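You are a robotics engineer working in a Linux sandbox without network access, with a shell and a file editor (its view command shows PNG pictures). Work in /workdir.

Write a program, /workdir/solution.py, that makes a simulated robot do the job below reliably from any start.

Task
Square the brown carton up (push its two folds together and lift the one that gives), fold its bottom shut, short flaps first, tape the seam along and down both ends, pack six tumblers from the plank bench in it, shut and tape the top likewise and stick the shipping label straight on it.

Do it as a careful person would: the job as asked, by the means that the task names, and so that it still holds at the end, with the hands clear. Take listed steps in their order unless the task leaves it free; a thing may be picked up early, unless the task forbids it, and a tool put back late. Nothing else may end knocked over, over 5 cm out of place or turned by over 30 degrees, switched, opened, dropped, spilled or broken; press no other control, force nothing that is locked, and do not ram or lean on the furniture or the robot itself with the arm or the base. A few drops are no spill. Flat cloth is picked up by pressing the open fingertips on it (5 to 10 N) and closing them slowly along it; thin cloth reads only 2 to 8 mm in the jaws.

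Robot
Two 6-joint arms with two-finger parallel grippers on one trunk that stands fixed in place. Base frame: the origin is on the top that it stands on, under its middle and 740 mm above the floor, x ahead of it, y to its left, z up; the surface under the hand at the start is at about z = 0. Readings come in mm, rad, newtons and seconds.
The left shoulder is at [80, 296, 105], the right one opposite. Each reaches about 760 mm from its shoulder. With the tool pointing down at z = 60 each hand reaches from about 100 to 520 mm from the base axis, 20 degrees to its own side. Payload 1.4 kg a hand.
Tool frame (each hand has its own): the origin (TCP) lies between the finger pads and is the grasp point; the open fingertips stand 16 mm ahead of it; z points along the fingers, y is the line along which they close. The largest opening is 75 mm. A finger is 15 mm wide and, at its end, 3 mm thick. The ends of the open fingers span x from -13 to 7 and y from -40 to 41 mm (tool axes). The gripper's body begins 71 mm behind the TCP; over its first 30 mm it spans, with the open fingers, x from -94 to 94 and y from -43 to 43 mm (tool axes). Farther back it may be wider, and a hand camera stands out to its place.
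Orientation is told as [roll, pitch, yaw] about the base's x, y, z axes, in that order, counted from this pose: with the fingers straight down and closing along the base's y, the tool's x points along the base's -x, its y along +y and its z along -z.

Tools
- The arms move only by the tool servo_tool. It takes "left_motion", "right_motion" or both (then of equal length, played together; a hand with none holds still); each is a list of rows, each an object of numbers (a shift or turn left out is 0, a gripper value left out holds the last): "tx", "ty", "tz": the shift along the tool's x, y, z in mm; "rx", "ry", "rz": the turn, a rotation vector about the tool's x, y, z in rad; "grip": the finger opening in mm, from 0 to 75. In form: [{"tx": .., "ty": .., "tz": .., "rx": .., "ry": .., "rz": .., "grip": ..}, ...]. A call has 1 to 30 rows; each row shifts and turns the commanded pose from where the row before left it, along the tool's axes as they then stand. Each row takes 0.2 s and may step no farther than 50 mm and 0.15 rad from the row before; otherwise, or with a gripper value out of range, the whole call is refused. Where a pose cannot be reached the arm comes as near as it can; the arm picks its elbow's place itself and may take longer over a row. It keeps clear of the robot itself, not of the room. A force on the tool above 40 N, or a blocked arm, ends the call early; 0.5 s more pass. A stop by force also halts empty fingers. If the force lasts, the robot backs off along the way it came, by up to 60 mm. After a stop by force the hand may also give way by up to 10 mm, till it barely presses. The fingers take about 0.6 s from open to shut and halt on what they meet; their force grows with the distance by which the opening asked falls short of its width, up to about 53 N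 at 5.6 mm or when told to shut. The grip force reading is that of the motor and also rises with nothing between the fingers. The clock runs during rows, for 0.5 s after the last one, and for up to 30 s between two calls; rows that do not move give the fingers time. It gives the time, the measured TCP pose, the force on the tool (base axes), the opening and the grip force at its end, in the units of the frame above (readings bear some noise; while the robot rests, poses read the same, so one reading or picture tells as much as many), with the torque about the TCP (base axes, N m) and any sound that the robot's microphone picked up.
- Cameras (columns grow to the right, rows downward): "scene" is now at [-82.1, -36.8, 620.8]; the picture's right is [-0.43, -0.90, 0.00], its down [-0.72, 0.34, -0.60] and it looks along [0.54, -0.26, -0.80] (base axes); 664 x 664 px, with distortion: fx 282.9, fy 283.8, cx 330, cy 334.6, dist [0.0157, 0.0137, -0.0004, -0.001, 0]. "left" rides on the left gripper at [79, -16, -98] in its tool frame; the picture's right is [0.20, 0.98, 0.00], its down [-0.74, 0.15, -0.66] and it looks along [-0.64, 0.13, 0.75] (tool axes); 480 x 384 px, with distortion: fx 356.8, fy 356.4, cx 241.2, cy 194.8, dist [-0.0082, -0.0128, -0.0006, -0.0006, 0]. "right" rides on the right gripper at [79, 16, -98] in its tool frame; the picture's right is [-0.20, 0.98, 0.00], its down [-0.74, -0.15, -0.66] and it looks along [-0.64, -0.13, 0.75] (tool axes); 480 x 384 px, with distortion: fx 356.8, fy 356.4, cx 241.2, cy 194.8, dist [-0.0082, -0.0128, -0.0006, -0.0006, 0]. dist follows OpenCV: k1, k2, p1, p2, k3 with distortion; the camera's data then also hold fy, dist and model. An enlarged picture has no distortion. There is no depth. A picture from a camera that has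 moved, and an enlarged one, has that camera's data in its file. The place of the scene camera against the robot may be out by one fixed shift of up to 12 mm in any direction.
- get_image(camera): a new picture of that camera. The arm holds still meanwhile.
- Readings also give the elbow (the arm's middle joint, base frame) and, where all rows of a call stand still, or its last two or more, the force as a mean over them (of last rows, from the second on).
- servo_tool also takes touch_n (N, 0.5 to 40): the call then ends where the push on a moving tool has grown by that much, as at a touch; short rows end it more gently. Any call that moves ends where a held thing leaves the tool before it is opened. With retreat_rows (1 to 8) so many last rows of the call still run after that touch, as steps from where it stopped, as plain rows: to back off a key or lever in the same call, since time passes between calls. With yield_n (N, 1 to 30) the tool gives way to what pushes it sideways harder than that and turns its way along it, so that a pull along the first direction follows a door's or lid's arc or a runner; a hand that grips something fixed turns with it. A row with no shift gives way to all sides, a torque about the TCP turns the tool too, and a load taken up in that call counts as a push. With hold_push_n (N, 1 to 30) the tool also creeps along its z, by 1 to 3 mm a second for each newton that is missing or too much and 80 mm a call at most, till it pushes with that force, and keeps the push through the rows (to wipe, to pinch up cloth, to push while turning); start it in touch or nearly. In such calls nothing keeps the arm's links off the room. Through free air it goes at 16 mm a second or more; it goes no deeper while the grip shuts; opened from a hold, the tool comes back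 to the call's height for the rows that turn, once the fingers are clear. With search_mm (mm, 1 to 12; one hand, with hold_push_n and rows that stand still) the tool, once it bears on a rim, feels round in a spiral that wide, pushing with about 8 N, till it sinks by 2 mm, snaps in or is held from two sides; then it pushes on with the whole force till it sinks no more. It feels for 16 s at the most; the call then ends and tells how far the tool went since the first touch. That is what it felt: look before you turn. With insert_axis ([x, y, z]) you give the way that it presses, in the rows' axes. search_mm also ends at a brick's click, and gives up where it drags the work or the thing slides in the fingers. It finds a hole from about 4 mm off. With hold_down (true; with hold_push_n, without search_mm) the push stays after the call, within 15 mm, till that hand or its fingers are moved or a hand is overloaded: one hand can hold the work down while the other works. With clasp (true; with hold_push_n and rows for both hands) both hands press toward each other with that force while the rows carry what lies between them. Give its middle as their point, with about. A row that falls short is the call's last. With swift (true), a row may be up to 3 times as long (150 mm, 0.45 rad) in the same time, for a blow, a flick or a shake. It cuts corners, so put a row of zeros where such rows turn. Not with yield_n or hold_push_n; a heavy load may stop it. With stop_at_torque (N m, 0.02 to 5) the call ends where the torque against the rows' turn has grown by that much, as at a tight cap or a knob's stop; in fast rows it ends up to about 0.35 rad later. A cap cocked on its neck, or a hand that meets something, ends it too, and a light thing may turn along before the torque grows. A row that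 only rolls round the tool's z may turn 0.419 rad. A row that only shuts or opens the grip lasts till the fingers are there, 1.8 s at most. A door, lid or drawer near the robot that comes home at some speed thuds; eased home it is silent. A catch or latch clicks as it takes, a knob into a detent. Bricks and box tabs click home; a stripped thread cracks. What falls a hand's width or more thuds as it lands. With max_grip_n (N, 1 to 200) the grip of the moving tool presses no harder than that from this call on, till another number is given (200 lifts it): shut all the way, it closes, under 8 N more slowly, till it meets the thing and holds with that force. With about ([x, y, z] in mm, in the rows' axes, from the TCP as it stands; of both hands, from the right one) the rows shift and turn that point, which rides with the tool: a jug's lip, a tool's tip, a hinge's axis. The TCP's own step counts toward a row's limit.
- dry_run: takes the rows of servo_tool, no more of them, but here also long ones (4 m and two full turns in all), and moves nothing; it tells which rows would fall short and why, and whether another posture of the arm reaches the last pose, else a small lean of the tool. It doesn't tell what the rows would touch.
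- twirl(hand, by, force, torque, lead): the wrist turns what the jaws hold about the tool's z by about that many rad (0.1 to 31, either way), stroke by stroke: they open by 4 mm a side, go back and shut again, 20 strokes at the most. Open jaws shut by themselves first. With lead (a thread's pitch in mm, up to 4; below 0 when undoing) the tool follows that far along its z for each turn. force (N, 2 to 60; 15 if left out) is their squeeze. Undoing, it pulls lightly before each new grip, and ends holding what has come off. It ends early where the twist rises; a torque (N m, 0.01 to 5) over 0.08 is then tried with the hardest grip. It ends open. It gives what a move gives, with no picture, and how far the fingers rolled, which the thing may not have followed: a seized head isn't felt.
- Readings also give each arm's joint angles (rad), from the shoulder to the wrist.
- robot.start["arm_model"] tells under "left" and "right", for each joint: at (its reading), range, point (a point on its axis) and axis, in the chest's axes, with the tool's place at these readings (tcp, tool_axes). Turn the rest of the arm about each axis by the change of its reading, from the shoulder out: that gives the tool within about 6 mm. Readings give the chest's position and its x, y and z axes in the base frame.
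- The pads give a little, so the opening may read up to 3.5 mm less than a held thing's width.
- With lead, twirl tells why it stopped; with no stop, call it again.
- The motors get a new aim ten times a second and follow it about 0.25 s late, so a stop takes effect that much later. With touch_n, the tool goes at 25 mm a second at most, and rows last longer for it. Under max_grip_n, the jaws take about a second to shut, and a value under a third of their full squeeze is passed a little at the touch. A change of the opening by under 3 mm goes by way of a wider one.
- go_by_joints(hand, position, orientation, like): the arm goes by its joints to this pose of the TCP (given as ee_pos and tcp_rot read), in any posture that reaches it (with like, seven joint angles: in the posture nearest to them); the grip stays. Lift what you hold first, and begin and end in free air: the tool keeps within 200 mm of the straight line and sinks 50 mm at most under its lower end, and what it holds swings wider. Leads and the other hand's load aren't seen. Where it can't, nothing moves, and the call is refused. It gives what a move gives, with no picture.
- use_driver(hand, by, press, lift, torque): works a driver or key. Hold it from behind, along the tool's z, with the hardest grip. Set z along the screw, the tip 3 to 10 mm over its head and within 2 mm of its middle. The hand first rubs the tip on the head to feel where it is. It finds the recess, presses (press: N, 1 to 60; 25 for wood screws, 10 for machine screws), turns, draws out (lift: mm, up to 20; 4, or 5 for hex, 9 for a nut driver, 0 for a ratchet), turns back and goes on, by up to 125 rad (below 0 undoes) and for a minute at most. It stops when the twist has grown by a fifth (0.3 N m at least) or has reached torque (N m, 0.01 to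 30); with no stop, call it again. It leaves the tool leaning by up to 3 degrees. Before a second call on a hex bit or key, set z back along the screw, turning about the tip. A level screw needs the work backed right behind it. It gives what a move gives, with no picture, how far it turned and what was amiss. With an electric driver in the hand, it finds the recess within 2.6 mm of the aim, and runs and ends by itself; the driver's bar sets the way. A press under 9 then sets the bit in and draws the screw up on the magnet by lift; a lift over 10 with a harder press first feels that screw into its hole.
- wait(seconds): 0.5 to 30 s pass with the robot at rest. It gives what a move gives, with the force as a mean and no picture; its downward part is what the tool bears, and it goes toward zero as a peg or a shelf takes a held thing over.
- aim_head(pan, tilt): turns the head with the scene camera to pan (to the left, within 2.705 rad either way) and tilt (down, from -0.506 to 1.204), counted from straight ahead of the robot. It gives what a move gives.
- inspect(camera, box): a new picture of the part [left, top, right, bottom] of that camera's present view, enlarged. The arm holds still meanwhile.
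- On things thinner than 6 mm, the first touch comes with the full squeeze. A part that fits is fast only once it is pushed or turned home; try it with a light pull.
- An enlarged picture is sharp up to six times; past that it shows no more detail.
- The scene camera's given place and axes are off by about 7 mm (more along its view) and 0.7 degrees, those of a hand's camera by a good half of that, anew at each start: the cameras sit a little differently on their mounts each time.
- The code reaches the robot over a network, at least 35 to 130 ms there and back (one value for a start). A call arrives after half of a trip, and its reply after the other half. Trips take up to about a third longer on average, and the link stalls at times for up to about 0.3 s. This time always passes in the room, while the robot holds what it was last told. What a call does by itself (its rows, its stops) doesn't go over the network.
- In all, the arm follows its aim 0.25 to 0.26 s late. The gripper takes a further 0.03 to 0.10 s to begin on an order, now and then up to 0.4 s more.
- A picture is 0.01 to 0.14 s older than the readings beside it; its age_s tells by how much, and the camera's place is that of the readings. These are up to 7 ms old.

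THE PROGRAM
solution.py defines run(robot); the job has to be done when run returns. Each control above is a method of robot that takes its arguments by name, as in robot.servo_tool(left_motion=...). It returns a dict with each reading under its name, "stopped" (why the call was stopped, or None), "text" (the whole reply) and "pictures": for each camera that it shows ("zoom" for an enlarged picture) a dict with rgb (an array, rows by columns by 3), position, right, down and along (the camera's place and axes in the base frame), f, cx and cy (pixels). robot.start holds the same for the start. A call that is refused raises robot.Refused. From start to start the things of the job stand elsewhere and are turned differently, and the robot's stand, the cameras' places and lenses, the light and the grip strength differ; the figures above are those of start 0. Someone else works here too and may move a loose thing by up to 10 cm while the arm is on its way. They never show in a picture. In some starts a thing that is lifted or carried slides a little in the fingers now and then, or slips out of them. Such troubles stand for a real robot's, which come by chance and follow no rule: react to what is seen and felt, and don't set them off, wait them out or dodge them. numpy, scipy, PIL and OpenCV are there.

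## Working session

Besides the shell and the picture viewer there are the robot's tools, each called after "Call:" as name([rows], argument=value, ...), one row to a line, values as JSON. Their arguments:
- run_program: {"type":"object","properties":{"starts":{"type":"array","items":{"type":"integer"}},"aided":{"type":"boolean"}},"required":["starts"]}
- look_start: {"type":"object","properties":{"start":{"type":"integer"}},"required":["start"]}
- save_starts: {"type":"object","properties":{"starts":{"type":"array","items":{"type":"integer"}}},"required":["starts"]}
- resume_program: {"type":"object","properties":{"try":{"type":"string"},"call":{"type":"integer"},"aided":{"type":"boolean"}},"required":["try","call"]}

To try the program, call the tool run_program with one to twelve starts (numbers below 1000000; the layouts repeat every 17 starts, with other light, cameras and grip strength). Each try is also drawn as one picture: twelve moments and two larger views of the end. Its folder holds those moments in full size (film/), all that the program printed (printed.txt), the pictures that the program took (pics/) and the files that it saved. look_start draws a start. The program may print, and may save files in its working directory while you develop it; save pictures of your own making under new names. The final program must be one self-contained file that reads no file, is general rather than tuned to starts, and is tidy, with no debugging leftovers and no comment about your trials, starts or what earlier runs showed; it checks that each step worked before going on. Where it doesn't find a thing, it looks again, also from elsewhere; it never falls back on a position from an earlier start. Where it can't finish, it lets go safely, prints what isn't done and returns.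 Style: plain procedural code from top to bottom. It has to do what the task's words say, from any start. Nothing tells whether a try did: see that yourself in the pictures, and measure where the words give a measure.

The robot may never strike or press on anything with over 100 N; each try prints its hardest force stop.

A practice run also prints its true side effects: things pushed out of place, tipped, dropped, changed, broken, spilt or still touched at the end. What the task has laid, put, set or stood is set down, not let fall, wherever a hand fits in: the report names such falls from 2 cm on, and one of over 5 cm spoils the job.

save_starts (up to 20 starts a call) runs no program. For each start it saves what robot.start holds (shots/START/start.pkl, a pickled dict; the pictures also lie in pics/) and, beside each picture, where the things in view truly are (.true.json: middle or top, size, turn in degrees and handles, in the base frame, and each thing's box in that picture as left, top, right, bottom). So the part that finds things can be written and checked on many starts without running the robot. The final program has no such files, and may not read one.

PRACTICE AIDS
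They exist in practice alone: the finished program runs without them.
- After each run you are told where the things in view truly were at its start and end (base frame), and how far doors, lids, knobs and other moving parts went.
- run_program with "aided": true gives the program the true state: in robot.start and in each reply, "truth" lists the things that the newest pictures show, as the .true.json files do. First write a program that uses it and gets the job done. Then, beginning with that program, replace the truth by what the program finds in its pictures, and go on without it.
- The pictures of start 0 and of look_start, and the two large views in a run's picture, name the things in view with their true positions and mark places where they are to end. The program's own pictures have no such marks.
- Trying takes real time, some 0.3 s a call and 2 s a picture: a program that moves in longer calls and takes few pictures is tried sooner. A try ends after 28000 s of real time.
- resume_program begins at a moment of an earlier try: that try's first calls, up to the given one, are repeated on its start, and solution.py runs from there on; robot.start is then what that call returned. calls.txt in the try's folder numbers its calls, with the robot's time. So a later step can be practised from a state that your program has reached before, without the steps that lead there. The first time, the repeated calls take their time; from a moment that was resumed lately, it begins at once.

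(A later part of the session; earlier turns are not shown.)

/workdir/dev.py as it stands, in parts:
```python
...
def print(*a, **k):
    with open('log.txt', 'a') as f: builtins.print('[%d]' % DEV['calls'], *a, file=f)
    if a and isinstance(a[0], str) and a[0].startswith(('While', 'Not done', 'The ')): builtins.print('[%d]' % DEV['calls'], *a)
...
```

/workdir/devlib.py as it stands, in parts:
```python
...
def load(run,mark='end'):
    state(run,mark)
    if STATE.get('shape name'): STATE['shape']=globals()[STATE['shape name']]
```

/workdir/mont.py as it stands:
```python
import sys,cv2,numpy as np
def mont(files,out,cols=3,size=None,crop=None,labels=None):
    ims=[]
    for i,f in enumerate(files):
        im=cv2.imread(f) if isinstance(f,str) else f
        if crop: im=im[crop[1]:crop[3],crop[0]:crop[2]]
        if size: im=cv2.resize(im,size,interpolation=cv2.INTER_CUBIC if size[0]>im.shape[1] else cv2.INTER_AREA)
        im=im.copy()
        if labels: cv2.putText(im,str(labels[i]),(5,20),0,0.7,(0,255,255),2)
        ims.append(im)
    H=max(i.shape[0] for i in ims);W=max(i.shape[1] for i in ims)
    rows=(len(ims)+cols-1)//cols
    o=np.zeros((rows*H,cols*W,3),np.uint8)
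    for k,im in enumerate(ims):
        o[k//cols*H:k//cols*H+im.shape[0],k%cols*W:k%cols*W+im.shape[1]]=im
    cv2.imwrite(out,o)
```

```bash
cd /workdir && cat src/b_room.py src/h_tumbler.py
```

```text
# ---------------------------------------------------------------- room to move

def hand_points(hand, opening):
    """Points on the outline of a gripper and its camera, in the tool's frame."""
    points = []
    for s in (1, -1):
        for x, z, thick in ((7, 16, 2), (-4, 16, 2), (7, -15, 7), (-35, -15, 7), (7, -40, 18), (-62, -42, 18),
                            (-92, -58, 27), (-45, -58, 27), (7, -58, 27)):
            points += [(x, s * opening / 2, z), (x, s * min(opening / 2 + thick, 56), z)]
        points += [(x, s * 43, z) for x in (-92, -45, 5) for z in (-70, -95)]
    points += [(-CRANK + 30 * np.cos(a), 30 * np.sin(a), z) for a in np.arange(8) * np.pi / 4 for z in (-120, -155, -190)]
    side = -16 * SIDE[hand]
    points += [vec(90, side, -116) + 18 * s * axis for s in (1, -1) for axis in np.eye(3)]
    return np.array(points + [(x, side / 2, -123) for x in (10, 35, 60)], float)


def line_distance(points, a, b):
    share = np.clip((points - a) @ (b - a) / ((b - a) @ (b - a)), 0, 1)
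    return np.linalg.norm(points - a - share[:, None] * (b - a), axis=1).min()


def postures(hand, T, outline):
    """Points of a hand and its arm, as they truly stand and as the robot reckons them, with the thickness around each."""
    q = true_joints(hand, T)
    clouds = []
    for angles, shift in ((q, STATE['shift'][hand]), (q - joint_error(hand, q), 0)):
        tool, joints = arm_chain(hand, angles)
        arm = joints[:-1, None] + np.linspace(0, 1, 6)[:, None] * np.diff(joints, axis=0)[:, None]
        clouds.append(np.vstack([arm.reshape(-1, 3), apply(tool, outline)]) + shift)
    return clouds, np.r_[np.full(24, 36), np.zeros(len(outline))]


def body_room(hand, clouds):
    margin, foot = np.inf, vec(60, 300 * SIDE[hand], 0)
    for cloud, shift in zip(clouds, (STATE['shift'][hand], 0)):
        arm, points = cloud[:24], cloud[24:]
        margin = min(margin, line_distance(points - shift, foot, foot + 110 * Z) - 80,
                     line_distance(points, arm[0], arm[5]) - 62, line_distance(points, 0 * Z, 600 * Z) - 32,
                     line_distance(points, 0 * Z, 30 * Z) - 55, line_distance(arm, 0 * Z, 600 * Z) - 62)
    return margin


def bench_room(cloud, outline):
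    return min(cloud[24:][outline[:, 2] < -30, 2].min() - 5, cloud[12:24, 2].min() - 45)


def room(hand, T, outline):
    """The least of a pose's margins, in mm: to the bench, to the robot's own body and (scaled) to the joints' limits."""
    margin = 100 * reach_margin(hand, T)
    if margin < 0:
        return margin
    clouds = postures(hand, T, outline)[0]
    return min(margin, body_room(hand, clouds), bench_room(clouds[0], outline))


def pushing_room(hand, T, push, opening=0):
    """The margin to the robot's own body and to the joints' limits of the aim for a push."""
    T = pushing(hand, T, push)
    return min(100 * reach_margin(hand, T) + 15, body_room(hand, postures(hand, T, hand_points(hand, opening))[0][1:] * 2))


def raised(hand, T, height):
    """The pose that much higher, leaning away from the arm's base as little as the wrist allows."""
    across = unit(np.cross(T[:3, 3] - [60, 300 * SIDE[hand], 0], Z))
    poses = [pose(T[:3, 3] + height * Z, turn_matrix(tilt * across) @ T[:3, :3]) for tilt in np.arange(0, 0.8, 0.04)]
    return max(poses, key=lambda U: min(0.08, reach_margin(hand, U)))


def solid(frame, *spans):
    """A box, given by its spans along the frame's axes."""
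    return inverse(frame @ pose(np.mean(spans, 1))), np.ptp(spans, axis=1) / 2


def solid_distance(points, box):
    over = np.abs(apply(box[0], points)) - box[1]
    return np.linalg.norm(np.maximum(over, 0), axis=-1) + np.minimum(over.max(-1), 0)


def arm_at(hand, T=None, opening=None):
    """The points of an arm, for the other one to keep clear of."""
    return postures(hand, aim(hand) if T is None else T, hand_points(hand, gap(hand) if opening is None else opening))


def clearance(hand, T, outline, ignore=(), other=None, floor=-np.inf):
    """Like room, and also to the things on the bench, to the other arm, and of the lowest point to a floor."""
    margin = 100 * reach_margin(hand, T)
    if margin < 0:
        return margin - 30
    clouds, thick = postures(hand, T, outline)
    margin = min(margin + 15, body_room(hand, clouds), bench_room(clouds[0], outline))
    load = apply(T, STATE['held'][hand])
    points, around = np.vstack([clouds[0], load]), np.r_[thick, np.zeros(len(load))]
    margin = min(margin, points[:, 2].min() - floor)
    for name, box in STATE['solids'].items():
        if name not in ignore:
            margin = min(margin, (solid_distance(points, box) - around).min())
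    if other is not None:
        for own, size, theirs in ((points, around, other[0][0]), (clouds[1], thick, other[0][1])):
            margin = min(margin, (cdist(own, theirs) - size[:, None] - other[1]).min() - 10)
    return margin


def joint_ways(first, last):
    """Lists of joint angles to pass: straight, then more and more raised, then by ever wider detours."""
    yield [first, last]
    lift = vec(0, 1, 1, 1, 1, 0)
    for up, over in sorted(itertools.product((0, 0.3, 0.6, 1), repeat=2), key=sum)[1:]:
        yield [first] + [q + share * lift * (PARKED - q) for q, share in ((first, up), (last, over)) if share] + [last]
    chance = np.random.default_rng(0)
    for spread in np.linspace(0.15, 0.7, 300):
        vias = first + np.outer((0.3, 0.7), last - first) + spread * (chance.normal(size=6) + chance.normal(size=(2, 6)) / 2)
        yield [first, *np.clip(vias, Q_LOW + 0.25, Q_HIGH - 0.25), last]


def plan_way(hand, goal, opening, other):
    """The first of these ways that keeps 25 mm from everything, or as much as its ends allow."""
    outline = hand_points(hand, opening)
    ends = [(T[:3, 3], clearance(hand, T, outline, other=other, floor=0)) for T in (aim(hand), goal)]
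    best = (-np.inf, None)
    for way in joint_ways(true_joints(hand, aim(hand)), true_joints(hand, goal)):
        spare = np.inf
        for q in np.vstack([np.linspace(a, b, 2 + int(np.abs(b - a).max() / 0.07))[1:] for a, b in zip(way, way[1:])]):
            T = true_pose(hand, q)
            needed = min(25, *(margin - 4 + 0.15 * np.linalg.norm(T[:3, 3] - end) for end, margin in ends))
            spare = min(spare, clearance(hand, T, outline, other=other, floor=0) - needed)
            if spare < best[0]:
                break
        best = max(best, (spare, way), key=lambda option: option[0])
        if spare >= 0:
            break
    if best[0] < 0 or min(m for _, m in ends) < 8: print('   tight way', hand, round(best[0]), [round(m) for _, m in ends])  # DEV
    if best[0] < -18:
        raise Trouble('no free way for the %s arm' % hand)
    return joint_path(hand, best[1])


def travel(grips=None, **goals):
    """Takes one hand or both through free air to poses that may lie far off."""
    paths = {}
    for hand, goal in goals.items():
        if reach_margin(hand, goal) < 0:
            raise Trouble('the %s hand cannot reach its goal' % hand)
        opening = max((grips or {}).get(hand, 0), gap(hand))
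        paths[hand] = plan_way(hand, goal, opening, None if OTHER[hand] in goals else arm_at(OTHER[hand]))
    count = max(map(len, paths.values()))
    paths = {h: p + p[-1:] * (count - len(p)) for h, p in paths.items()}
    if len(paths) == 2 and min(clearance('left', A, hand_points('left', 75), STATE['solids'], arm_at('right', B, 75))
                               for A, B in list(zip(paths['left'], paths['right']))[2:-2] or [goals.values()]) < 0:
        for hand, goal in goals.items():
            travel(grips, **{hand: goal})
    else:
        play(paths, grips)
    for hand in goals:
        realign(hand)


def park(*hands):
    goals = {h: true_pose(h, PARKED) for h in hands if np.abs(true_joints(h, aim(h)) - PARKED).max() > 0.05}
    if goals:
        travel(**goals)


def roomiest(hand, ways, opening=0, ignore=(), other=None, extra=lambda T: np.inf, ample=25):
    """Of several lists of poses, the first with ample clearance or else the clearest, and its margin."""
    outline = hand_points(hand, opening)
    best = (-np.inf, None)
    for way in ways:
        margin = ample
        for T in way:
            margin = min(margin, clearance(hand, T, outline, ignore, other), extra(T))
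            if margin <= best[0]:
                break
        else:
            best = (margin, way)
            if margin >= ample:
                break
    return best


# ---------------------------------------------------------------- tumblers

GLASS_GRIP = 49.0
GRASP_TILTS = (0, 0.3, 0.5, 0.7)
RIGHTING = [(np.pi, 0.9), (0, -0.6), (np.pi, 0.72)]
ROW_Y = 39.0


def tumbler_grasp(hand, spot, tilt, name):
    """The roomiest pose with that tilt for holding a tumbler at a spot on the bench, and its margin."""
    if 'label' in STATE['solids'] and solid_distance(vec(*spot[:2], 5), STATE['solids']['label']) < 28:
        return -np.inf, None
    grasps = (pose((*spot[:2], GLASS_GRIP), leaning(bearing(spot, hand) + turn, tilt))
              for turn in np.radians([0, 20, -20, 40, -40, 60, -60, 80, -80, 100, -100]))
    margin, way = roomiest(hand, ([T, raised(hand, T, 25), raised(hand, T, 65)] for T in grasps
                                  if reach_margin(hand, shifted(T, 12 * Z)) > 0.05), 68, [name], ample=14)
    return margin, way and way[0]


def grippable(name):
    return any(tumbler_grasp(hand, STATE['tumblers'][name], tilt, name)[0] > 3 for tilt in GRASP_TILTS for hand in SIDE)


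def confirm_tumbler(hand, spot):
    """Where the hand's camera sees the tumbler under it. A place that surprises has to show in two pictures."""
    (x, y), expected = spot, spot
    for within in (4, 1.5):
        rims = tumblers_in(look(hand), (x - 15, x + 15, y - 15, y + 15), hidden=5)
        seen = min((rim for score, rim in rims if score > 0.45), default=vec(1e3, 1e3), key=lambda rim: np.hypot(*(rim - spot)))
        print('take', hand, spot.round(), (seen - spot).round(1))  # DEV
        if np.hypot(*(seen - expected)) < within and np.hypot(*(seen - spot)) < 15:
            return seen
        expected = seen
    raise Trouble('a tumbler is not where it was')


def grip_tumbler(hand, name, grasp, frame, rest):
    """Grips the tumbler that has that pose, and lifts it. With the hand at rest, it would stand on the bench."""
    move(step=15, **{hand: [raised(hand, grasp, 30), grasp]})
    if not 38 < set_grip(hand, 0, max_grip_n=15) < 54:
        set_grip(hand, 68)
        raise Trouble('the fingers have missed a tumbler')
    forget_tumbler(name)
    STATE['holding'][hand] = (name, rest, rest[2, 3] + (inverse(frame) @ where(hand))[2, 3] - (inverse(frame) @ grasp)[2, 3])
    STATE['held'][hand] = apply(inverse(grasp) @ frame, tumbler_outline(6))
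    move(step=20, **{hand: [raised(hand, grasp, 30), raised(hand, grasp, 65)]})


def take_tumbler(hand, name, grasp):
    travel({hand: 68}, **{hand: raised(hand, grasp, 65)})
    move(step=20, **{hand: raised(hand, grasp, 40)})
    seen = confirm_tumbler(hand, grasp[:2, 3])
    grasp = pose((*seen, GLASS_GRIP), grasp[:3, :3])
    grip_tumbler(hand, name, grasp, pose((*seen, 0)), grasp)


def let_go(hand, opening):
    set_grip(hand, opening)
    del STATE['holding'][hand]
    STATE['held'][hand], STATE['load'][hand] = np.zeros((0, 3)), (0, None)


def put_tumbler(hand, spot):
    name, _, height = STATE['holding'][hand]
    spot = shifted(spot, (height - spot[2, 3]) * Z)
    travel(**{hand: raised(hand, spot, 65)})
    move(step=15, **{hand: [raised(hand, spot, 30), raised(hand, spot, 8), shifted(spot, -3 * Z)]})
    here = where(hand)
    let_go(hand, 68)
    note_tumbler(name, here[:3, 3])
    move(step=20, **{hand: [raised(hand, spot, 30), raised(hand, spot, 65)]})


def free_spots(name, zones):
    """Places on the bench where a tumbler would stand clear of the zones and of everything else."""
    grid, free = (a[::4, ::4] for a in STATE['wood'])
    spots = grid[(free > 40) & (grid[..., 0] > 100) & (grid[..., 0] < 560) & (np.abs(grid[..., 1]) < 520)]
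    for margin, box in [(35, zone) for zone in zones] + [(58, box) for n, box in STATE['solids'].items() if n != name]:
        spots = spots[solid_distance(spots + 10 * Z, box) > margin]
    return spots


def side_grasps(hand, frame, name, tilts):
    """The roomiest of these (turn, tilt) for gripping a fallen tumbler across: the margin and the hand's pose."""
    heading, middle = np.arctan2(frame[1, 2], frame[0, 2]), apply(frame, 42 * Z) + 2 * Z
    poses = (pose(middle, leaning(heading + turn, tilt)) for turn, tilt in tilts)
    margin, way = roomiest(hand, ([T, raised(hand, T, 30), raised(hand, T, 70)] for T in poses
                                  if reach_margin(hand, shifted(T, 10 * Z)) > 0.07), 68, [name], ample=10)
    return margin, way and way[0]


def resting_pose(hand, name, hold, upright):
    """Where the hand that holds a fallen tumbler so can stand it on the bench, or else lay it down so that a hand can."""
    frame = STATE['fallen'][name]
    spots = sorted(free_spots(name, []), key=lambda spot: abs(base_distance(hand, spot) - 400) + np.linalg.norm(spot - frame[:3, 3]) / 3)
    for spot, yaw in itertools.product(spots[:80:2], range(0, 360, 30)):
        there = place(*spot[:2], yaw) @ (np.eye(4) if upright else pose((-29, 0, frame[2, 3]), ry(1.48)))
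        T = there @ hold
        if (reach_margin(hand, shifted(T, 10 * Z)) > 0.1 and roomiest(hand, [[T, raised(hand, T, 65)]], 68, [name])[0] > 10
                and (upright or any(side_grasps(h, there, name, RIGHTING)[0] >= 10 for h in SIDE))):
            return T
    return None


def stand_up(name):
    """Grips a fallen tumbler across, the hand tilted along it, and turns it upright. Where no such grip has room, it is
    first laid down elsewhere."""
    frame = STATE['fallen'][name]
    for tilts, hand in itertools.product((RIGHTING, [(turn, tilt) for tilt in (0, 0.35, 0.7) for turn in (np.pi, 0)]), SIDE):
        margin, grasp = side_grasps(hand, frame, name, tilts)
        rest = resting_pose(hand, name, inverse(frame) @ grasp, tilts is RIGHTING) if margin > 2 else None
        if rest is not None:
            print('stand up', hand, tilts is RIGHTING, margin)  # DEV
            park(OTHER[hand])
            travel({hand: 72}, **{hand: raised(hand, grasp, 70)})
            grip_tumbler(hand, name, grasp, frame, rest)
            return put_tumbler(hand, rest)
    raise Trouble('no hand can stand a fallen tumbler up')


def gather_tumblers():
    """Finds the tumblers that are not packed yet, and stands up any that has fallen over."""
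    for _ in range(6):
        see_tumblers()
        if not STATE['fallen']:
            return
        STATE['missed'] = True
        stand_up(next(iter(STATE['fallen'])))
    raise Trouble('a tumbler does not stay upright')


def pull_free(name):
    """Takes a tumbler's wall loosely between the fingertips and slides it out of a tight spot. Tells whether it could."""
    spot, boxes = STATE['tumblers'][name], [box for other, box in STATE['solids'].items() if other != name]
    for far, heading, hand, turn in itertools.product((40, 70), np.radians(np.arange(0, 360, 30)), SIDE, (np.pi / 2, -np.pi / 2)):
        shift = far * rz(heading)[:, 0]
        fork = fingers_at(spot + 22 * unit(shift) + 56 * Z, leaning(heading + turn, 0), vec(-5, 0, 0))
        way = [raised(hand, fork, 60), shifted(fork, 20 * Z), fork, shifted(fork, shift), shifted(fork, shift + 20 * Z)]
        if (roomiest(hand, [way], 20, [name])[0] > 4 and sweep_room(frames_along([pose(spot), pose(spot + shift)], 20), tumbler_outline(12), boxes) > 12
                and max(tumbler_grasp(hand, spot + shift, tilt, name)[0] for tilt in GRASP_TILTS[:2]) > 10):
            print('pull free', hand, spot, shift)  # DEV
            park(OTHER[hand])
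            travel({hand: 68}, **{hand: way[0]})
            fix = vec(*confirm_tumbler(hand, spot[:2]), 0) - spot
            way = [shifted(T, fix) for T in way]
            set_grip(hand, 20, max_grip_n=200)
            move(step=10, **{hand: way[1:3]})
            set_grip(hand, 8)
            move(step=6, **{hand: way[3]})
            set_grip(hand, 18)
            move(step=10, **{hand: [way[4], raised(hand, way[4], 40)]})
            note_tumbler(name, spot + fix + shift)
            return True
    return False


def relocate(name, spots, takers=()):
    """Moves a tumbler to the first of these spots that a hand can set it down on, and from which these takers can
    grip it upright. Tells whether there was one."""
    for needed in (10, 3):
        grasps = [(h, tilt, *tumbler_grasp(h, STATE['tumblers'][name], tilt, name)) for tilt in GRASP_TILTS for h in SIDE]
        grasps = [grasp for grasp in grasps if grasp[2] > needed]
        for spot in spots if grasps else ():
            for hand, tilt, _, grasp in grasps:
                margin, there = tumbler_grasp(hand, spot, tilt, name)
                if margin > needed and all(tumbler_grasp(h, spot, 0, name)[0] > needed for h in takers):
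                    print('relocate', hand, tilt, spot[:2])  # DEV
                    park(OTHER[hand])
                    take_tumbler(hand, name, grasp)
                    put_tumbler(hand, there)
                    return True
    return False


def clear_tumblers(zones):
    """Sets the tumblers that stand in these zones aside, if possible where the hands that will pack them reach well."""
    def blocking():
        return [n for n, spot in STATE['tumblers'].items() if min(solid_distance(spot + 10 * Z, zone) for zone in zones) < 30]

    def best_spots(name):
        aside = [spot for n, spot in STATE['tumblers'].items() if n not in blocking()]
        short = [h for h in ('right', 'left') if sum(base_distance(h, spot) < 440 for spot in aside) < 3] or ['left']
        return sorted(free_spots(name, zones), key=lambda spot: np.linalg.norm(spot - STATE['tumblers'][name]) + 3 * min(
            max(0, base_distance(h, spot) - 435) + 30 * k for k, h in enumerate(short)))

    while names := sorted(blocking(), key=lambda n: -STATE['tumblers'][n][0]):
        if not any(relocate(name, best_spots(name)) for name in names) and not any(pull_free(name) for name in names if not grippable(name)):
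            raise Trouble('a tumbler cannot be moved out of the way')
    park('left', 'right')


def well_path(hand, x, y, heights):
    """Poses above one another in the open carton, tilted only as far as the wrist needs at each height."""
    path = []
    for z in heights:
        poses = [STATE['carton'] @ pose((x, y, z), leaning(-SIDE[hand] * np.pi / 2, tilt)) for tilt in np.arange(0, 0.9, 0.04)]
        path.append(next((T for T in poses if reach_margin(hand, T) > 0.05), poses[0]))
    return path


def shove_tumbler(hand, end):
    """With shut fingers, pushes the last tumbler of the hand's row into the corner at that end."""
    y = ROW_Y * SIDE[hand]
    set_grip(hand, 0, max_grip_n=200)
    move(step=15, **{hand: well_path(hand, 0, y, (120, 56))})
    steer(hand, well_path(hand, 46 * end, y, (56,))[0], within=3, step=6, axes=(1, 1, 0))
    print('   shoved', tip_in(STATE['carton'], hand).round())  # DEV
    move(step=20, **{hand: well_path(hand, 25 * end, y, (70, 120, 155, 185, 215, 245))})


def pack_tumbler(hand):
    """Sets the held tumbler down in the hand's own row: the first two go into its corners, the third between them."""
    end = (1, -1, 0)[STATE['packed'].count(hand)]
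    seat = (9 if end else 5) + STATE['holding'][hand][2]
    path = well_path(hand, 38 * end, ROW_Y * SIDE[hand], (245, 215, 185, 155, 120, seat + 10, seat - 3))
    confirm_carton()
    travel(**{hand: path[0]})
    move(step=15, **{hand: path[1:]})
    above = where(hand)[2, 3] - seat
    print('   packed', hand, tip_in(STATE['carton'], hand, (0, 0, 0)).round(), round(above), gap(hand))  # DEV
    if above > 14:
        move(step=15, **{hand: path[4::-1]})
        raise Trouble('a tumbler does not go down to the floor of the carton')
    let_go(hand, 58)
    STATE['packed'].append(hand)
    move(step=15, **{hand: path[4]})
    if end:
        shove_tumbler(hand, end)
    else:
        move(step=20, **{hand: path[3::-1]})


def pack_next():
    """Packs one tumbler, or else moves one to where a hand whose row isn't full can grip it upright."""
    hands = [h for h in ('right', 'left') if STATE['packed'].count(h) < 3]
    options = [(base_distance(OTHER[h], spot), h, name, *tumbler_grasp(h, spot, 0, name))
               for h in hands for name, spot in STATE['tumblers'].items()]
    options = [option for option in options if option[3] > 5]
    if options:
        _, hand, name, _, grasp = max(options, key=lambda option: option[0])
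        park(OTHER[hand])
        take_tumbler(hand, name, grasp)
        pack_tumbler(hand)
        park(hand)
        see_carton()
    elif not any(relocate(name, sorted(free_spots(name, []), key=lambda s: np.linalg.norm(s - spot)
                                       + 5 * max(0, base_distance(hands[0], s) - 430)), hands[:1])
                 for name, spot in list(STATE['tumblers'].items())):
        if not any(pull_free(name) for name in list(STATE['tumblers']) if not grippable(name)):
            raise Trouble('no hand can get at a tumbler')
```

```bash
cd /workdir && cat src/f_look.py; cat dry.py dd; ls runs | tail -12
```

```text
# ---------------------------------------------------------------- keeping track of the things

def note_carton(frame, shape, skew=0):
    points = carton_panels(**shape)[0].reshape(-1, 3)
    STATE['carton'], STATE['shape'], STATE['skew'] = frame, shape, skew
    STATE['solids']['carton'] = solid(frame, *zip(points.min(0) * [1, 1, 0] - 1, points.max(0) + 1))


def note_label(label):
    STATE['label'] = label
    STATE['solids']['feeder'] = solid(label, (-26, 92), (-60, 60), (-75, 0))
    if 'labelled' not in STATE:
        STATE['solids']['label'] = solid(label, (-50, -26), (-38, 38), (-75, 2))


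def note_gun(gun):
    STATE['gun'] = gun
    STATE['solids']['gun'] = solid(gun, (40, 243), (-46, 81), (-29, 29))
    STATE['solids']['handle'] = solid(gun, (-64, 40), (-11, 11), (-29, 16))


def note_tumbler(name, spot):
    STATE['tumblers'][name] = vec(*spot[:2], 0)
    STATE['solids'][name] = solid(pose((*spot[:2], 0)), (-23, 23), (-23, 23), (0, GLASS_HEIGHT))


def note_fallen(name, frame):
    STATE['fallen'][name] = frame
    STATE['solids'][name] = solid(frame, (-23, 23), (-23, 23), (0, GLASS_HEIGHT))


def forget_tumbler(name):
    for kind in ('tumblers', 'fallen', 'solids'):
        STATE[kind].pop(name, None)


def turn_head(by):
    if by != STATE.get('head turn', 0):
        STATE['robot'].aim_head(pan=HEAD[0] + by, tilt=HEAD[1])
        STATE['head turn'] = by
    STATE['overview'] = look('scene')
    return STATE['overview']


def search(what, find):
    """Tries find on an overview of the bench; if need be again with the right arm swung aside and the head turned."""
    park('left', 'right')
    for posture, head in ((PARKED, 0), (AWAY, 0), (AWAY, -0.3), (PARKED, 0.4)):
        if np.abs(true_joints('right', aim('right')) - posture).max() > 0.05:
            travel(right=true_pose('right', posture))
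        found = find(turn_head(head))
        if found is not None:
            break
    if head:
        turn_head(0)
    park('right')
    if found is None:
        raise Trouble('%s not found' % what)
    return found


def fixtures_in(view):
    (wall_score, wall), (leaflet_score, leaflet) = find_wall(view), find_leaflet(view)
    return (wall, leaflet) if wall_score > 0.3 and leaflet_score > 0.2 else None


def label_near(guess):
    view = look_at(corners(guess, (-90, 90), (-80, 80), (0,)))
    label, size = fit_label(view, guess)
    return label if np.abs(size - (100, 76)).max() < 5 else None


def label_in(view):
    return next((label for label in (label_near(guess) for _, guess in label_guesses(view)) if label is not None), None)


def gun_in(view):
    for _, guess in gun_guesses(view):
        gun, share = fit_gun(look_at(corners(guess, (-90, 200), (-50, 100), (-29, 29))), guess)
        print('gun', gun[:2, 3], np.degrees(yaw_of(gun)).round(1), round(share, 2), apply(gun, (90, 18, 0))[:2].round(), [(t.get('centre'), t.get('yaw')) for t in truth('gun')])  # DEV
        if share > 0.33:
            return gun
    return None


def flat_carton_in(view):
    for _, guess in flat_carton_guesses(view):
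        close = look_at(corners(guess, (-190, 190), (-135, 135), (0,)))
        frame, support = max((fit_carton(close, FLAT, guess @ place(0, 0, turn)) for turn in (0, 180)), key=lambda fit: fit[1])
        if support > 0.7:
            return frame
    return None


def bench_closeups(view, first):
    """Enlarged pictures of the bench, tile by tile from a first place on, each with its tile. Last, the left hand's
    camera looks at what the carton hides."""
    grid, free = free_wood(view)
    tiles = [(x, x + 240, y, y + 270) for x in (-60, 180, 420) for y in (-540, -270, 0, 270)]
    for x0, x1, y0, y1 in sorted(tiles, key=lambda t: np.hypot(t[0] + 120 - first[0], t[2] + 135 - first[1])):
        if free[(grid[..., 0] > x0) & (grid[..., 0] < x1) & (grid[..., 1] > y0) & (grid[..., 1] < y1)].any():
            yield look_at(corners(np.eye(4), (x0 - 25, x1 + 25), (y0 - 25, y1 + 25), (GLASS_HEIGHT,))), (x0 - 4, x1 + 4, y0 - 4, y1 + 4)
    for y in (230, 110) * (STATE['shape'] is not FLAT):
        travel(left=raised('left', pose((400, y, 100), leaning(-1.45, 0.1)), 65))
        close = look('left')
        park('left')
        yield close, (300, 500, y - 220, y - 20)


def tumblers_on_bench(view):
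    """The poses of the tumblers that are not packed yet, looked for till all of them are beyond doubt. Fallen ones are
    looked for only where one is missed."""
    known, count, found = list(STATE['tumblers'].values()), 6 - len(STATE['packed']), []
    for close, (x0, x1, y0, y1) in bench_closeups(view, np.mean([vec(280, -50, 0)] + 9 * known, 0)):
        fallen = fallen_in(close, vec(x0 + x1, y0 + y1) / 2, 140) if STATE.get('missed') else []
        for score, frame in [(2, T) for T in fallen] + [(score, pose((*spot, 0))) for score, spot in tumblers_in(close, (x0, x1, y0, y1))]:
            rim = on_level(close, project(close, apply(frame, GLASS_HEIGHT * Z)), GLASS_HEIGHT)[0]
            middle = apply(frame, GLASS_HEIGHT / 2 * Z)
            if (x0 < middle[0] < x1 and y0 < middle[1] < y1 and all(np.linalg.norm(rim - other) > 30 for _, other, _ in found)
                    and min(solid_distance(vec(*middle[:2], 5), STATE['solids'][name]) for name in ('carton', 'feeder')) > 10):
                found.append((score + any(np.hypot(*(middle - spot)[:2]) < 10 for spot in known), rim, frame))
        if sum(score > 0.55 for score, _, _ in found) >= count:
            break
    STATE['missed'] = len(found) < count
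    return None if STATE['missed'] else [frame for _, _, frame in sorted(found, key=lambda find: -find[0])[:count]]


def see_tumblers():
    frames = search('tumblers', tumblers_on_bench)
    for name in [*STATE['tumblers'], *STATE['fallen']]:
        forget_tumbler(name)
    for k, frame in enumerate(frames):
        if frame[2, 2] > 0.5:
            note_tumbler('tumbler %d' % k, frame[:3, 3])
        else:
            note_fallen('tumbler %d' % k, frame)
    print('tumblers', [T[:2, 3].round().tolist() for T in frames], list(STATE['fallen']))  # DEV


def see_gun():
    note_gun(search('tape gun', gun_in))


def see_label():
    note_label(search('label', label_in))


def carton_view(frame, shape, margin):
    points = carton_panels(**shape)[0].reshape(-1, 3)
    return look_at(corners(frame, *zip(points.min(0) - [margin, margin, 0], points.max(0) + [margin, margin, 0])))


def see_carton(*expected):
    """Finds the carton in one of the expected (frame, shape) pairs, at first near them and then farther off, and gives
    its shape. Without any, it is expected as last noted."""
    expected = expected or [(STATE['carton'], STATE['shape'])]
    for margin, shifts, needed in ((50, (0,), 0.7), (140, (-100, -50, 0, 50, 100), 0.62)):
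        view = carton_view(*expected[0], margin)
        fits = [(*fit_carton(view, shape, shifted(frame, (dx, dy, 0)), 32, 0.24), shape)
                for frame, shape in expected for dx in shifts for dy in shifts]
        frame, support, shape = max(fits, key=lambda fit: fit[1])
        frame, support, skew = fit_skewed(view, shape, frame)
        DEV_CARTON(frame, [round(f[1], 2) for f in fits[:4]] + [support, skew])  # DEV
        if support > needed:
            note_carton(frame, shape, skew)
            STATE['carton view'] = view
            return shape
        park(*(h for h in SIDE if h not in STATE['holding']))
    raise Trouble('the carton is not to be seen in the shape that it should have')


def see_flaps(*flaps):
    """The angles of these upper flaps in the last picture of the carton."""
    shape = {'upper': (0, 0, 0, 0), 'skew': STATE['skew']} | STATE['shape']
    upper = flap_angles(STATE['carton view'], shape, STATE['carton'], flaps)['upper']
    print('flaps', upper)  # DEV
    return [upper[k] for k in flaps]


def confirm_carton():
    """With the hands beside it, makes sure that the carton still stands where it did."""
    frame, shape = STATE['carton'], STATE['shape'] | {'skew': STATE['skew']}
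    view = carton_view(frame, shape, 20)
    seen, support = fit_carton(view, shape, frame, 14, 0)
    unmoved = edge_support(view, in_sight(view, frame, *carton_panels(**shape)))
    print('confirm', round(unmoved, 2), round(support, 2), round(apart(seen, frame)[0]))  # DEV
    if max(support, unmoved) < 0.45 or (apart(seen, frame)[0] > 9 and support > unmoved + 0.05):
        raise Trouble('the carton has been moved')


def survey():
    wall, leaflet = search('wall and leaflet', fixtures_in)
    STATE['solids']['wall'] = solid(wall, (0, 200), (-2000, 2000), (-100, 1500))
    STATE['solids']['leaflet'] = solid(leaflet @ pose(R=ry(np.pi / 6)), (0, 170), (-210, 210), (0, 306))
    STATE['wood'] = free_wood(STATE['overview'])
    see_label()
    note_carton(search('carton', flat_carton_in), FLAT)
    see_gun()
    STATE['homes'] = {'label': STATE['label'], 'gun': STATE['gun']}
# kinematic dry run of the whole job with faked perception:  python3 dry.py LAYOUT [last step]
import os,sys,pickle,inspect,time,builtins,numpy as np
n=int(sys.argv[1]); os.makedirs('/tmp/dry%d'%n,exist_ok=True); os.chdir('/tmp/dry%d'%n)
import glob
src=''.join(open(f).read() for f in sorted(glob.glob('/workdir/src/*.py'))).replace('\ndef run(robot)','\ndef final_run(robot)')+open('/workdir/dev.py').read()
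g={}; exec(compile(src,'solution.py','exec'),g); globals().update({k:v for k,v in g.items() if not k.startswith('__') and k!='print'})
S=STATE; L=pickle.load(open('/workdir/layouts.pkl','rb'))[n]
QUIET=('   roll','   lift','   fold','   drag','   levels','   shoved','   packed','take','MARK','   carton')
def say(*a,**k):
    if not (a and isinstance(a[0],str) and a[0].startswith(QUIET)): builtins.print(*[round(float(x),1) if isinstance(x,(float,np.floating)) else x for x in a])
g['print']=say
WORST={}
class Fake:
    class Refused(Exception): pass
    start=pickle.load(open('/workdir/shots/2/start.pkl','rb'))
    def servo_tool(s,left_motion=None,right_motion=None,**kw):
        r=dict(S['reading']); names=[]; f=sys._getframe()
        while f: names.append(f.f_code.co_name); f=f.f_back
        who=next(x for x in names[1:] if x not in ('g','play','move','steer','set_grip','go','roll','lift','bear_down','<genexpr>','<listcomp>','swing','dab','let_go'))
        for h,m in (('left',left_motion),('right',right_motion)):
            if not m: continue
            T=S['command'][h]; U=aim(h); r[h+'_ee_pos']=list(U[:3,3]); r[h+'_tcp_rot']=list(Rotation.from_matrix(U[:3,:3]@TOOL_DOWN).as_euler('xyz'))
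            for row in m[::-1]:
                if np.linalg.norm([row['tx'],row['ty'],row['tz']])>50 or np.linalg.norm([row['rx'],row['ry'],row['rz']])>0.15: print('   ROW TOO LONG',who,h,row)
                out=hand_points(h,row.get('grip',r[h+'_finger_gap'])); clouds,thick=postures(h,T,out)
                vals={'reach':100*reach_margin(h,T)+8,'body':body_room(h,clouds)+5}
                load=apply(T,S['held'][h]); pts=np.vstack([clouds[0],load]); ar=np.r_[thick,np.zeros(len(load))]
                for name,box in S['solids'].items():
                    if name=='carton' and who!='travel': continue
                    if who in ('take_tumbler','grip_tumbler','put_tumbler') and name.startswith('tumbler') and np.linalg.norm((S['tumblers'][name]-T[:3,3])[:2])<30: continue
                    if who in ('take_gun','put_gun_down') and name in GUN_PARTS or 'drag_gun' in names and name in GUN_PARTS or who=='lay_label' and name in ('label',) or 'slide_feeder' in names and name=='feeder': continue
                    vals[name]=(solid_distance(pts,box)-ar).min()
                for k,v in vals.items():
                    if v<8: WORST[(who,h,k)]=min(WORST.get((who,h,k),99),round(v))
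                T=T@inverse(pose([row['tx'],row['ty'],row['tz']],turn_matrix([row['rx'],row['ry'],row['rz']])))
            if 'grip' in m[-1]:
                r[h+'_finger_gap']=m[-1]['grip']
                if m[-1]['grip']==0 and 'set_grip' in names: r[h+'_finger_gap']={'take_gun':22,'grip_tumbler':47}.get(names[names.index('set_grip')+1],0)
            k=len(m)
        r['clock']+=0.2*k+0.7; r['stopped']=None; r['text']=''; r['heard']='snap' if 'tape_seam' in names and '<genexpr>' in names else 'rip'
        return r
    def __getattr__(s,n): return lambda **kw: S['reading']
def nothing(*a,**k): return None
for name in ('look','look_at','snap','confirm_carton','confirm_label','true_up_gun','carton_view','mark','DEV_CARTON'): g[name]=nothing
def parked(): park('left','right')
for name in ('see_tumblers','see_gun','see_label'): g[name]=parked
def fake_survey():
    swing(left=PARKED,right=PARKED)
    S['solids']['wall']=solid(L['wall'],(0,200),(-2000,2000),(-100,1500)); S['solids']['leaflet']=solid(L['leaflet']@pose(R=ry(np.pi/6)),(0,170),(-210,210),(0,306))
    S['wood']=pickle.load(open('/workdir/woods.pkl','rb'))[n]
    note_label(L['label']); note_carton(L['flat'],FLAT); note_gun(L['gun'])
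    for k,t in enumerate(L['tumblers']): note_tumbler('tumbler %d'%k,t)
    S['homes']={'label':S['label'],'gun':S['gun']}; S['carton view']=None
def see_carton(*e):
    if e: note_carton(*e[0])
    return S['shape']
g.update(see_carton=see_carton,confirm_gun=lambda:S['gun'],feel_down=lambda *a:0,tape_shows=lambda:True,fit_carton=lambda v,s,f,*a:(f,1),
    fit_label=lambda v,f:(f,vec(100,76)),see_flaps=lambda *k:[0,0] if S['shape'] is UPRIGHT else [80,80],
    tumblers_in=lambda v,a,**k:[(1,vec(a[0]+15,a[2]+15))])
_sq=square_carton
def fake_square():
    keep=g['pushing']; g['pushing']=lambda h,T,*a:T; _sq(); g['pushing']=keep
g['square_carton']=fake_square
_ts=tape_seam
g['tape_seam']=lambda *a:_ts(*a) or True
begin(Fake()); fake_survey()
for step,words in STEPS[2:]:
    t=time.time(); c=S['reading']['clock']; WORST.clear()
    try: step()
    except Trouble as e:
        import traceback; print('TROUBLE',step.__name__,e,[f.name for f in traceback.extract_tb(sys.exc_info()[2])][1:]); print(WORST); break
    print('==',step.__name__,'cpu %d sim %d'%(time.time()-t,S['reading']['clock']-c),' '.join('%s.%s.%s=%d'%(a,b[0],k,v) for (a,b,k),v in WORST.items()))
    if step.__name__ in sys.argv[2:]: break
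#!/bin/bash
# dry-run several layouts on both processors
cd /workdir; export OMP_NUM_THREADS=1 OPENBLAS_NUM_THREADS=1
echo "$@" | tr ' ' '\n' | xargs -P2 -I{} sh -c 'timeout 500 python3 dry.py {} $LAST > /tmp/dry_{}.txt 2>&1'
for n in "$@"; do echo "##### $n"; grep -v -E "${HIDE:-^xxx}" /tmp/dry_$n.txt | cut -c1-220; done
084_start10
084_start12
084_start6
084_start7
085_start0
085_start12
085_start6
085_start7
086_start10
086_start12
086_start4
086_start7
```

```bash
cd /workdir && python3 -c "
import pickle,numpy as np
L=pickle.load(open('layouts.pkl','rb'))
for n,l in L.items():
    g=l['gun']; yaw=np.degrees(np.arctan2(g[1,0],g[0,0])); roll=g[:3,:3]@[125,26.5,0]+g[:3,3]
    b=lambda p:(round(np.hypot(p[0]-60,p[1]+300)),round(np.degrees(np.arctan2(p[1]+300,p[0]-60))))
    print(n,g[:2,3].round(),round(yaw),'handle',b(g[:3,3]),'roll',b(roll),'roller',b(g[:3,:3]@[231,-34,0]+g[:3,3]),'end',b(g[:3,:3]@[-64,0,0]+g[:3,3]))
"; cat devlib.py | head -60; ls runs/086_start7 runs/086_start7/film | head -40; grep -v '^\[.*\]    ' runs/086_start7/log.txt | tail -30
```

```text
0 [ 588. -711.] 44 handle (669, -38) roll (672, -27) roller (767, -21) end (663, -43)
1 [ 171. -446.] 6 handle (184, -53) roll (256, -25) roller (378, -25) end (160, -73)
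2 [  87. -527.] 15 handle (228, -83) roll (221, -50) roller (328, -38) end (245, -98)
3 [ 490. -679.] 45 handle (574, -41) roll (568, -29) roller (661, -21) end (574, -48)
4 [ 556. -752.] 45 handle (672, -42) roll (663, -31) roller (752, -25) end (672, -48)
6 [ 563. -605.] 40 handle (588, -31) roll (616, -19) roller (724, -14) end (571, -37)
7 [ 628. -822.] 46 handle (771, -43) roll (759, -33) roller (844, -27) end (772, -47)
9 [ 105. -445.] 1 handle (152, -73) roll (206, -34) roller (327, -32) end (148, -97)
10 [ 128. -504.] -8 handle (215, -71) roll (276, -45) roller (397, -43) end (195, -89)
12 [ 616. -787.] 33 handle (739, -41) roll (759, -32) roller (863, -27) end (724, -46)
14 [ 563. -750.] 45 handle (675, -42) roll (666, -31) roller (755, -24) end (675, -47)
16 [ 553. -746.] 44 handle (665, -42) roll (658, -31) roller (748, -24) end (664, -48)
import glob,pickle,sys
exec(''.join(open(f).read() for f in sorted(glob.glob('/workdir/src/*.py'))))
np.set_printoptions(precision=2,suppress=True,linewidth=220)
from mont import mont
def rundir(r): return sorted(glob.glob(f'/workdir/runs/{r}*'))[-1]
def loadview(run,n):
    d=rundir(run); v=pickle.load(open(f'{d}/views/{n:03d}.pkl','rb'))
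    v['rgb']=cv2.imread(f'{d}/views/{n:03d}.png')[...,::-1].copy(); return v
def viewlist(run): return sorted(int(f.split('/')[-1][:-4]) for f in glob.glob(rundir(run)+'/views/*.pkl'))
def down(yaw=0, tilt=0, az=None):
    az = yaw if az is None else az
    return rz(az) @ ry(-tilt) @ rz(yaw - az) @ TOOL_DOWN
def logs(run):
    out=[]
    with open(rundir(run)+'/log.pkl','rb') as f:
        while True:
            try: out.append(pickle.load(f))
            except EOFError: return out
rad=np.radians
def blank(): STATE.update(sag=np.zeros(6), load={h:(0,None) for h in SIDE}, offset={h:np.zeros(6) for h in SIDE}, shift={h:np.zeros(3) for h in SIDE},held={h:np.zeros((0,3)) for h in SIDE},solids={})
def dense(hand,g):
    P=hand_points(hand,g); ex=[]
    for s in (1,-1):
        prof=[(16,2,-4),(0,4.5,-19),(-15,7,-35),(-28,12,-48),(-42,18,-62),(-50,22,-77),(-58,27,-92),(-70,27,-92)]
        ex+=[(x,s*min(g/2+th,56),z) for z,th,x0 in prof for x in np.linspace(x0,7,6)]
        ex+=[(x,s*43,z) for z in (-75,-95) for x in np.linspace(-92,5,6)]
    return np.vstack([P,ex])
def forces(run,mark='end',lo=0,hi=9999,point=TIP):
    st,_=pickle.load(open(rundir(run)+'/mark_%s.pkl'%mark,'rb')); STATE.update(st)
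    for n,cmd,r in logs(run):
        if not lo<=n<=hi: continue
        out=[]
        for h in SIDE:
            qc=ik(h,cmd[h])[0]; q=ik(h,read_pose(h,r))[0]; tau=(qc-q)*STIFFNESS
            J=jacobian(h,q,point)[:3]*1e-3; w=1/np.array([1,1,1,.15,.15,.15])
            F=np.linalg.lstsq(J.T*w[:,None],tau*w,rcond=None)[0]
            out.append('%s tip %s F %s'%(h[0],apply(to_true(h,read_pose(h,r)),point).round(),F.round(1)))
        print(n,' | '.join(out))
import json
def layout(n):
    out={}
    for f in glob.glob(f'/workdir/shots/{n}/pics/*.true.json'):
        d=json.load(open(f)); d=d if isinstance(d,list) else d.get('things',d)
        for t in d:
            p=t.get('centre') or t.get('top') or t.get('middle')
            out[(t['name'],tuple(p))]=t
    return list(out.values())
def named(L,name): return [t for t in L if t['name']==name]
SURVEY=[0,1,2,3,4,6,7,9,10,12,14,16]
def sv(n,call): return loadview('059_start%d'%n if n!=1 else '059_start1/../059_start1',call)
def rundir(r):
    return '/workdir/runs/'+r if os.path.isdir('/workdir/runs/'+r) else sorted(glob.glob(f'/workdir/runs/{r}*'))[-1]
import os
def state(run,mark='end'): STATE.update(pickle.load(open(rundir(run)+'/mark_%s.pkl'%mark,'rb'))[0])
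def all_truth(run):
    out={}
    for c in viewlist(run):
        v=pickle.load(open(f'{rundir(run)}/views/{c:03d}.pkl','rb'))
        for t in v['truth'] or []: out[(t['name'],tuple(t.get('centre') or t.get('top') or t.get('middle')))]=t
    return list(out.values())
runs/086_start7:
calls.txt
film
film.png
log.pkl
log.txt
mark_calibrate.pkl
mark_end.pkl
mark_survey.pkl
pics
printed.txt
solution.py
views

runs/086_start7/film:
00_0s.png
01_11s.png
02_23s.png
03_45s.png
04_65s.png
05_104s.png
06_113s.png
07_130s.png
08_148s.png
09_161s.png
10_189s.png
11_198s.png
[49] calibration 20 0.52 1.5
[49] calibration 20 0.49 1.4
[49] MARK calibrate clock 70.2 real 160 cpu 49
[56] gun [ 738.95 -741.15] -176.5 0.25 [ 650. -765.] []
[57] gun [ 631.16 -824.05] 46.0 0.79 [ 681. -747.] []
[57] MARK survey clock 70.2 real 201 cpu 62
[67] tumblers [[367.0, -218.0], [253.0, -218.0], [424.0, -275.0], [310.0, -161.0], [310.0, -275.0], [493.0, -410.0]] []
[67] pull free right [ 367.09 -218.07    0.  ] [34.64 20.    0.  ]
[69] take right [ 367. -218.] [2.1 2.1]
[81] tumblers [[253.0, -218.0], [424.0, -275.0], [310.0, -161.0], [310.0, -275.0], [493.0, -410.0], [402.0, -199.0]] []
[82] pull free right [ 424.44 -275.31    0.  ] [34.64 20.    0.  ]
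[84] take right [ 424. -275.] [2.3 0.6]
[96] tumblers [[253.0, -218.0], [310.0, -161.0], [459.0, -261.0], [310.0, -275.0], [493.0, -410.0], [402.0, -199.0]] []
[97] drag gun [-18.  36.  26.] [-81.  75.   0.] [ 554. -750.] 48.0 [np.float64(1.18), np.float64(1.14), np.float64(1.14), np.float64(1.02), np.float64(0.9), np.float64(0.81), np.float64(0.81)]
[104] gun [ 632.97 -826.22] 45.0 0.7 [ 684. -750.] []
[106] gun [ 632.78 -826.3 ] 45.2 0.79 [ 683. -750.] []
[106] gun from home 4.320503025408874 0.7276004813082664
[106] Traceback (most recent call last):
  File "solution.py", line 2830, in run
    experiment(robot)
    ~~~~~~~~~~^^^^^^^
  File "solution.py", line 2861, in experiment
    g=STATE['gun']; drag_gun(shifted(g,130*unit((vec(60,-300,0)-g[:3,3])*[1,1,0])))
                    ~~~~~~~~^^^^^^^^^^^^^^^^^^^^^^^^^^^^^^^^^^^^^^^^^^^^^^^^^^^^^^^
  File "solution.py", line 2178, in drag_gun
    raise Trouble('the tape gun is out of reach')
<run_path>.Trouble: the tape gun is out of reach

[106] MARK end clock 193.8 real 329 cpu 106
```

Call:
look_start(start=7)

```text
clock: 0.0
left_ee_pos: [387.3, 220.7, 125.8]
left_tcp_rot: [-0.002, 0.012, 0.0]
left_force: [0.0, 0.4, -0.2]
left_torque: [0.0, -0.04, -0.02]
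left_finger_gap: 75.0
left_grip_force: 0.0
left_joint angles: [0.208, 0.435, 0.0, 1.293, 1.426, 1.567, 0.208]
left_elbow: [188.3, 272.7, 345.8]
right_ee_pos: [189.7, -627.5, 121.0]
right_tcp_rot: [-0.012, -0.003, -0.004]
right_force: [0.5, 0.0, 0.1]
right_torque: [-0.05, 0.02, -0.01]
right_finger_gap: 75.1
right_grip_force: 0.1
right_joint angles: [-1.082, 0.372, 0.0, 1.398, 1.36, 1.574, -1.079]
right_elbow: [114.3, -401.4, 353.3]
chest position: [0.1, -0.1, 105.0]
chest axes: [[1.0, 0.0, 0.0], [0.0, 1.0, 0.0], [0.0, 0.0, 1.0]]
head pan, tilt: [-0.695, 0.845]
pictures: runs/087_start7/pics/000_scene.png, runs/087_start7/pics/000_right.png, runs/087_start7/pics/000_left.png
```

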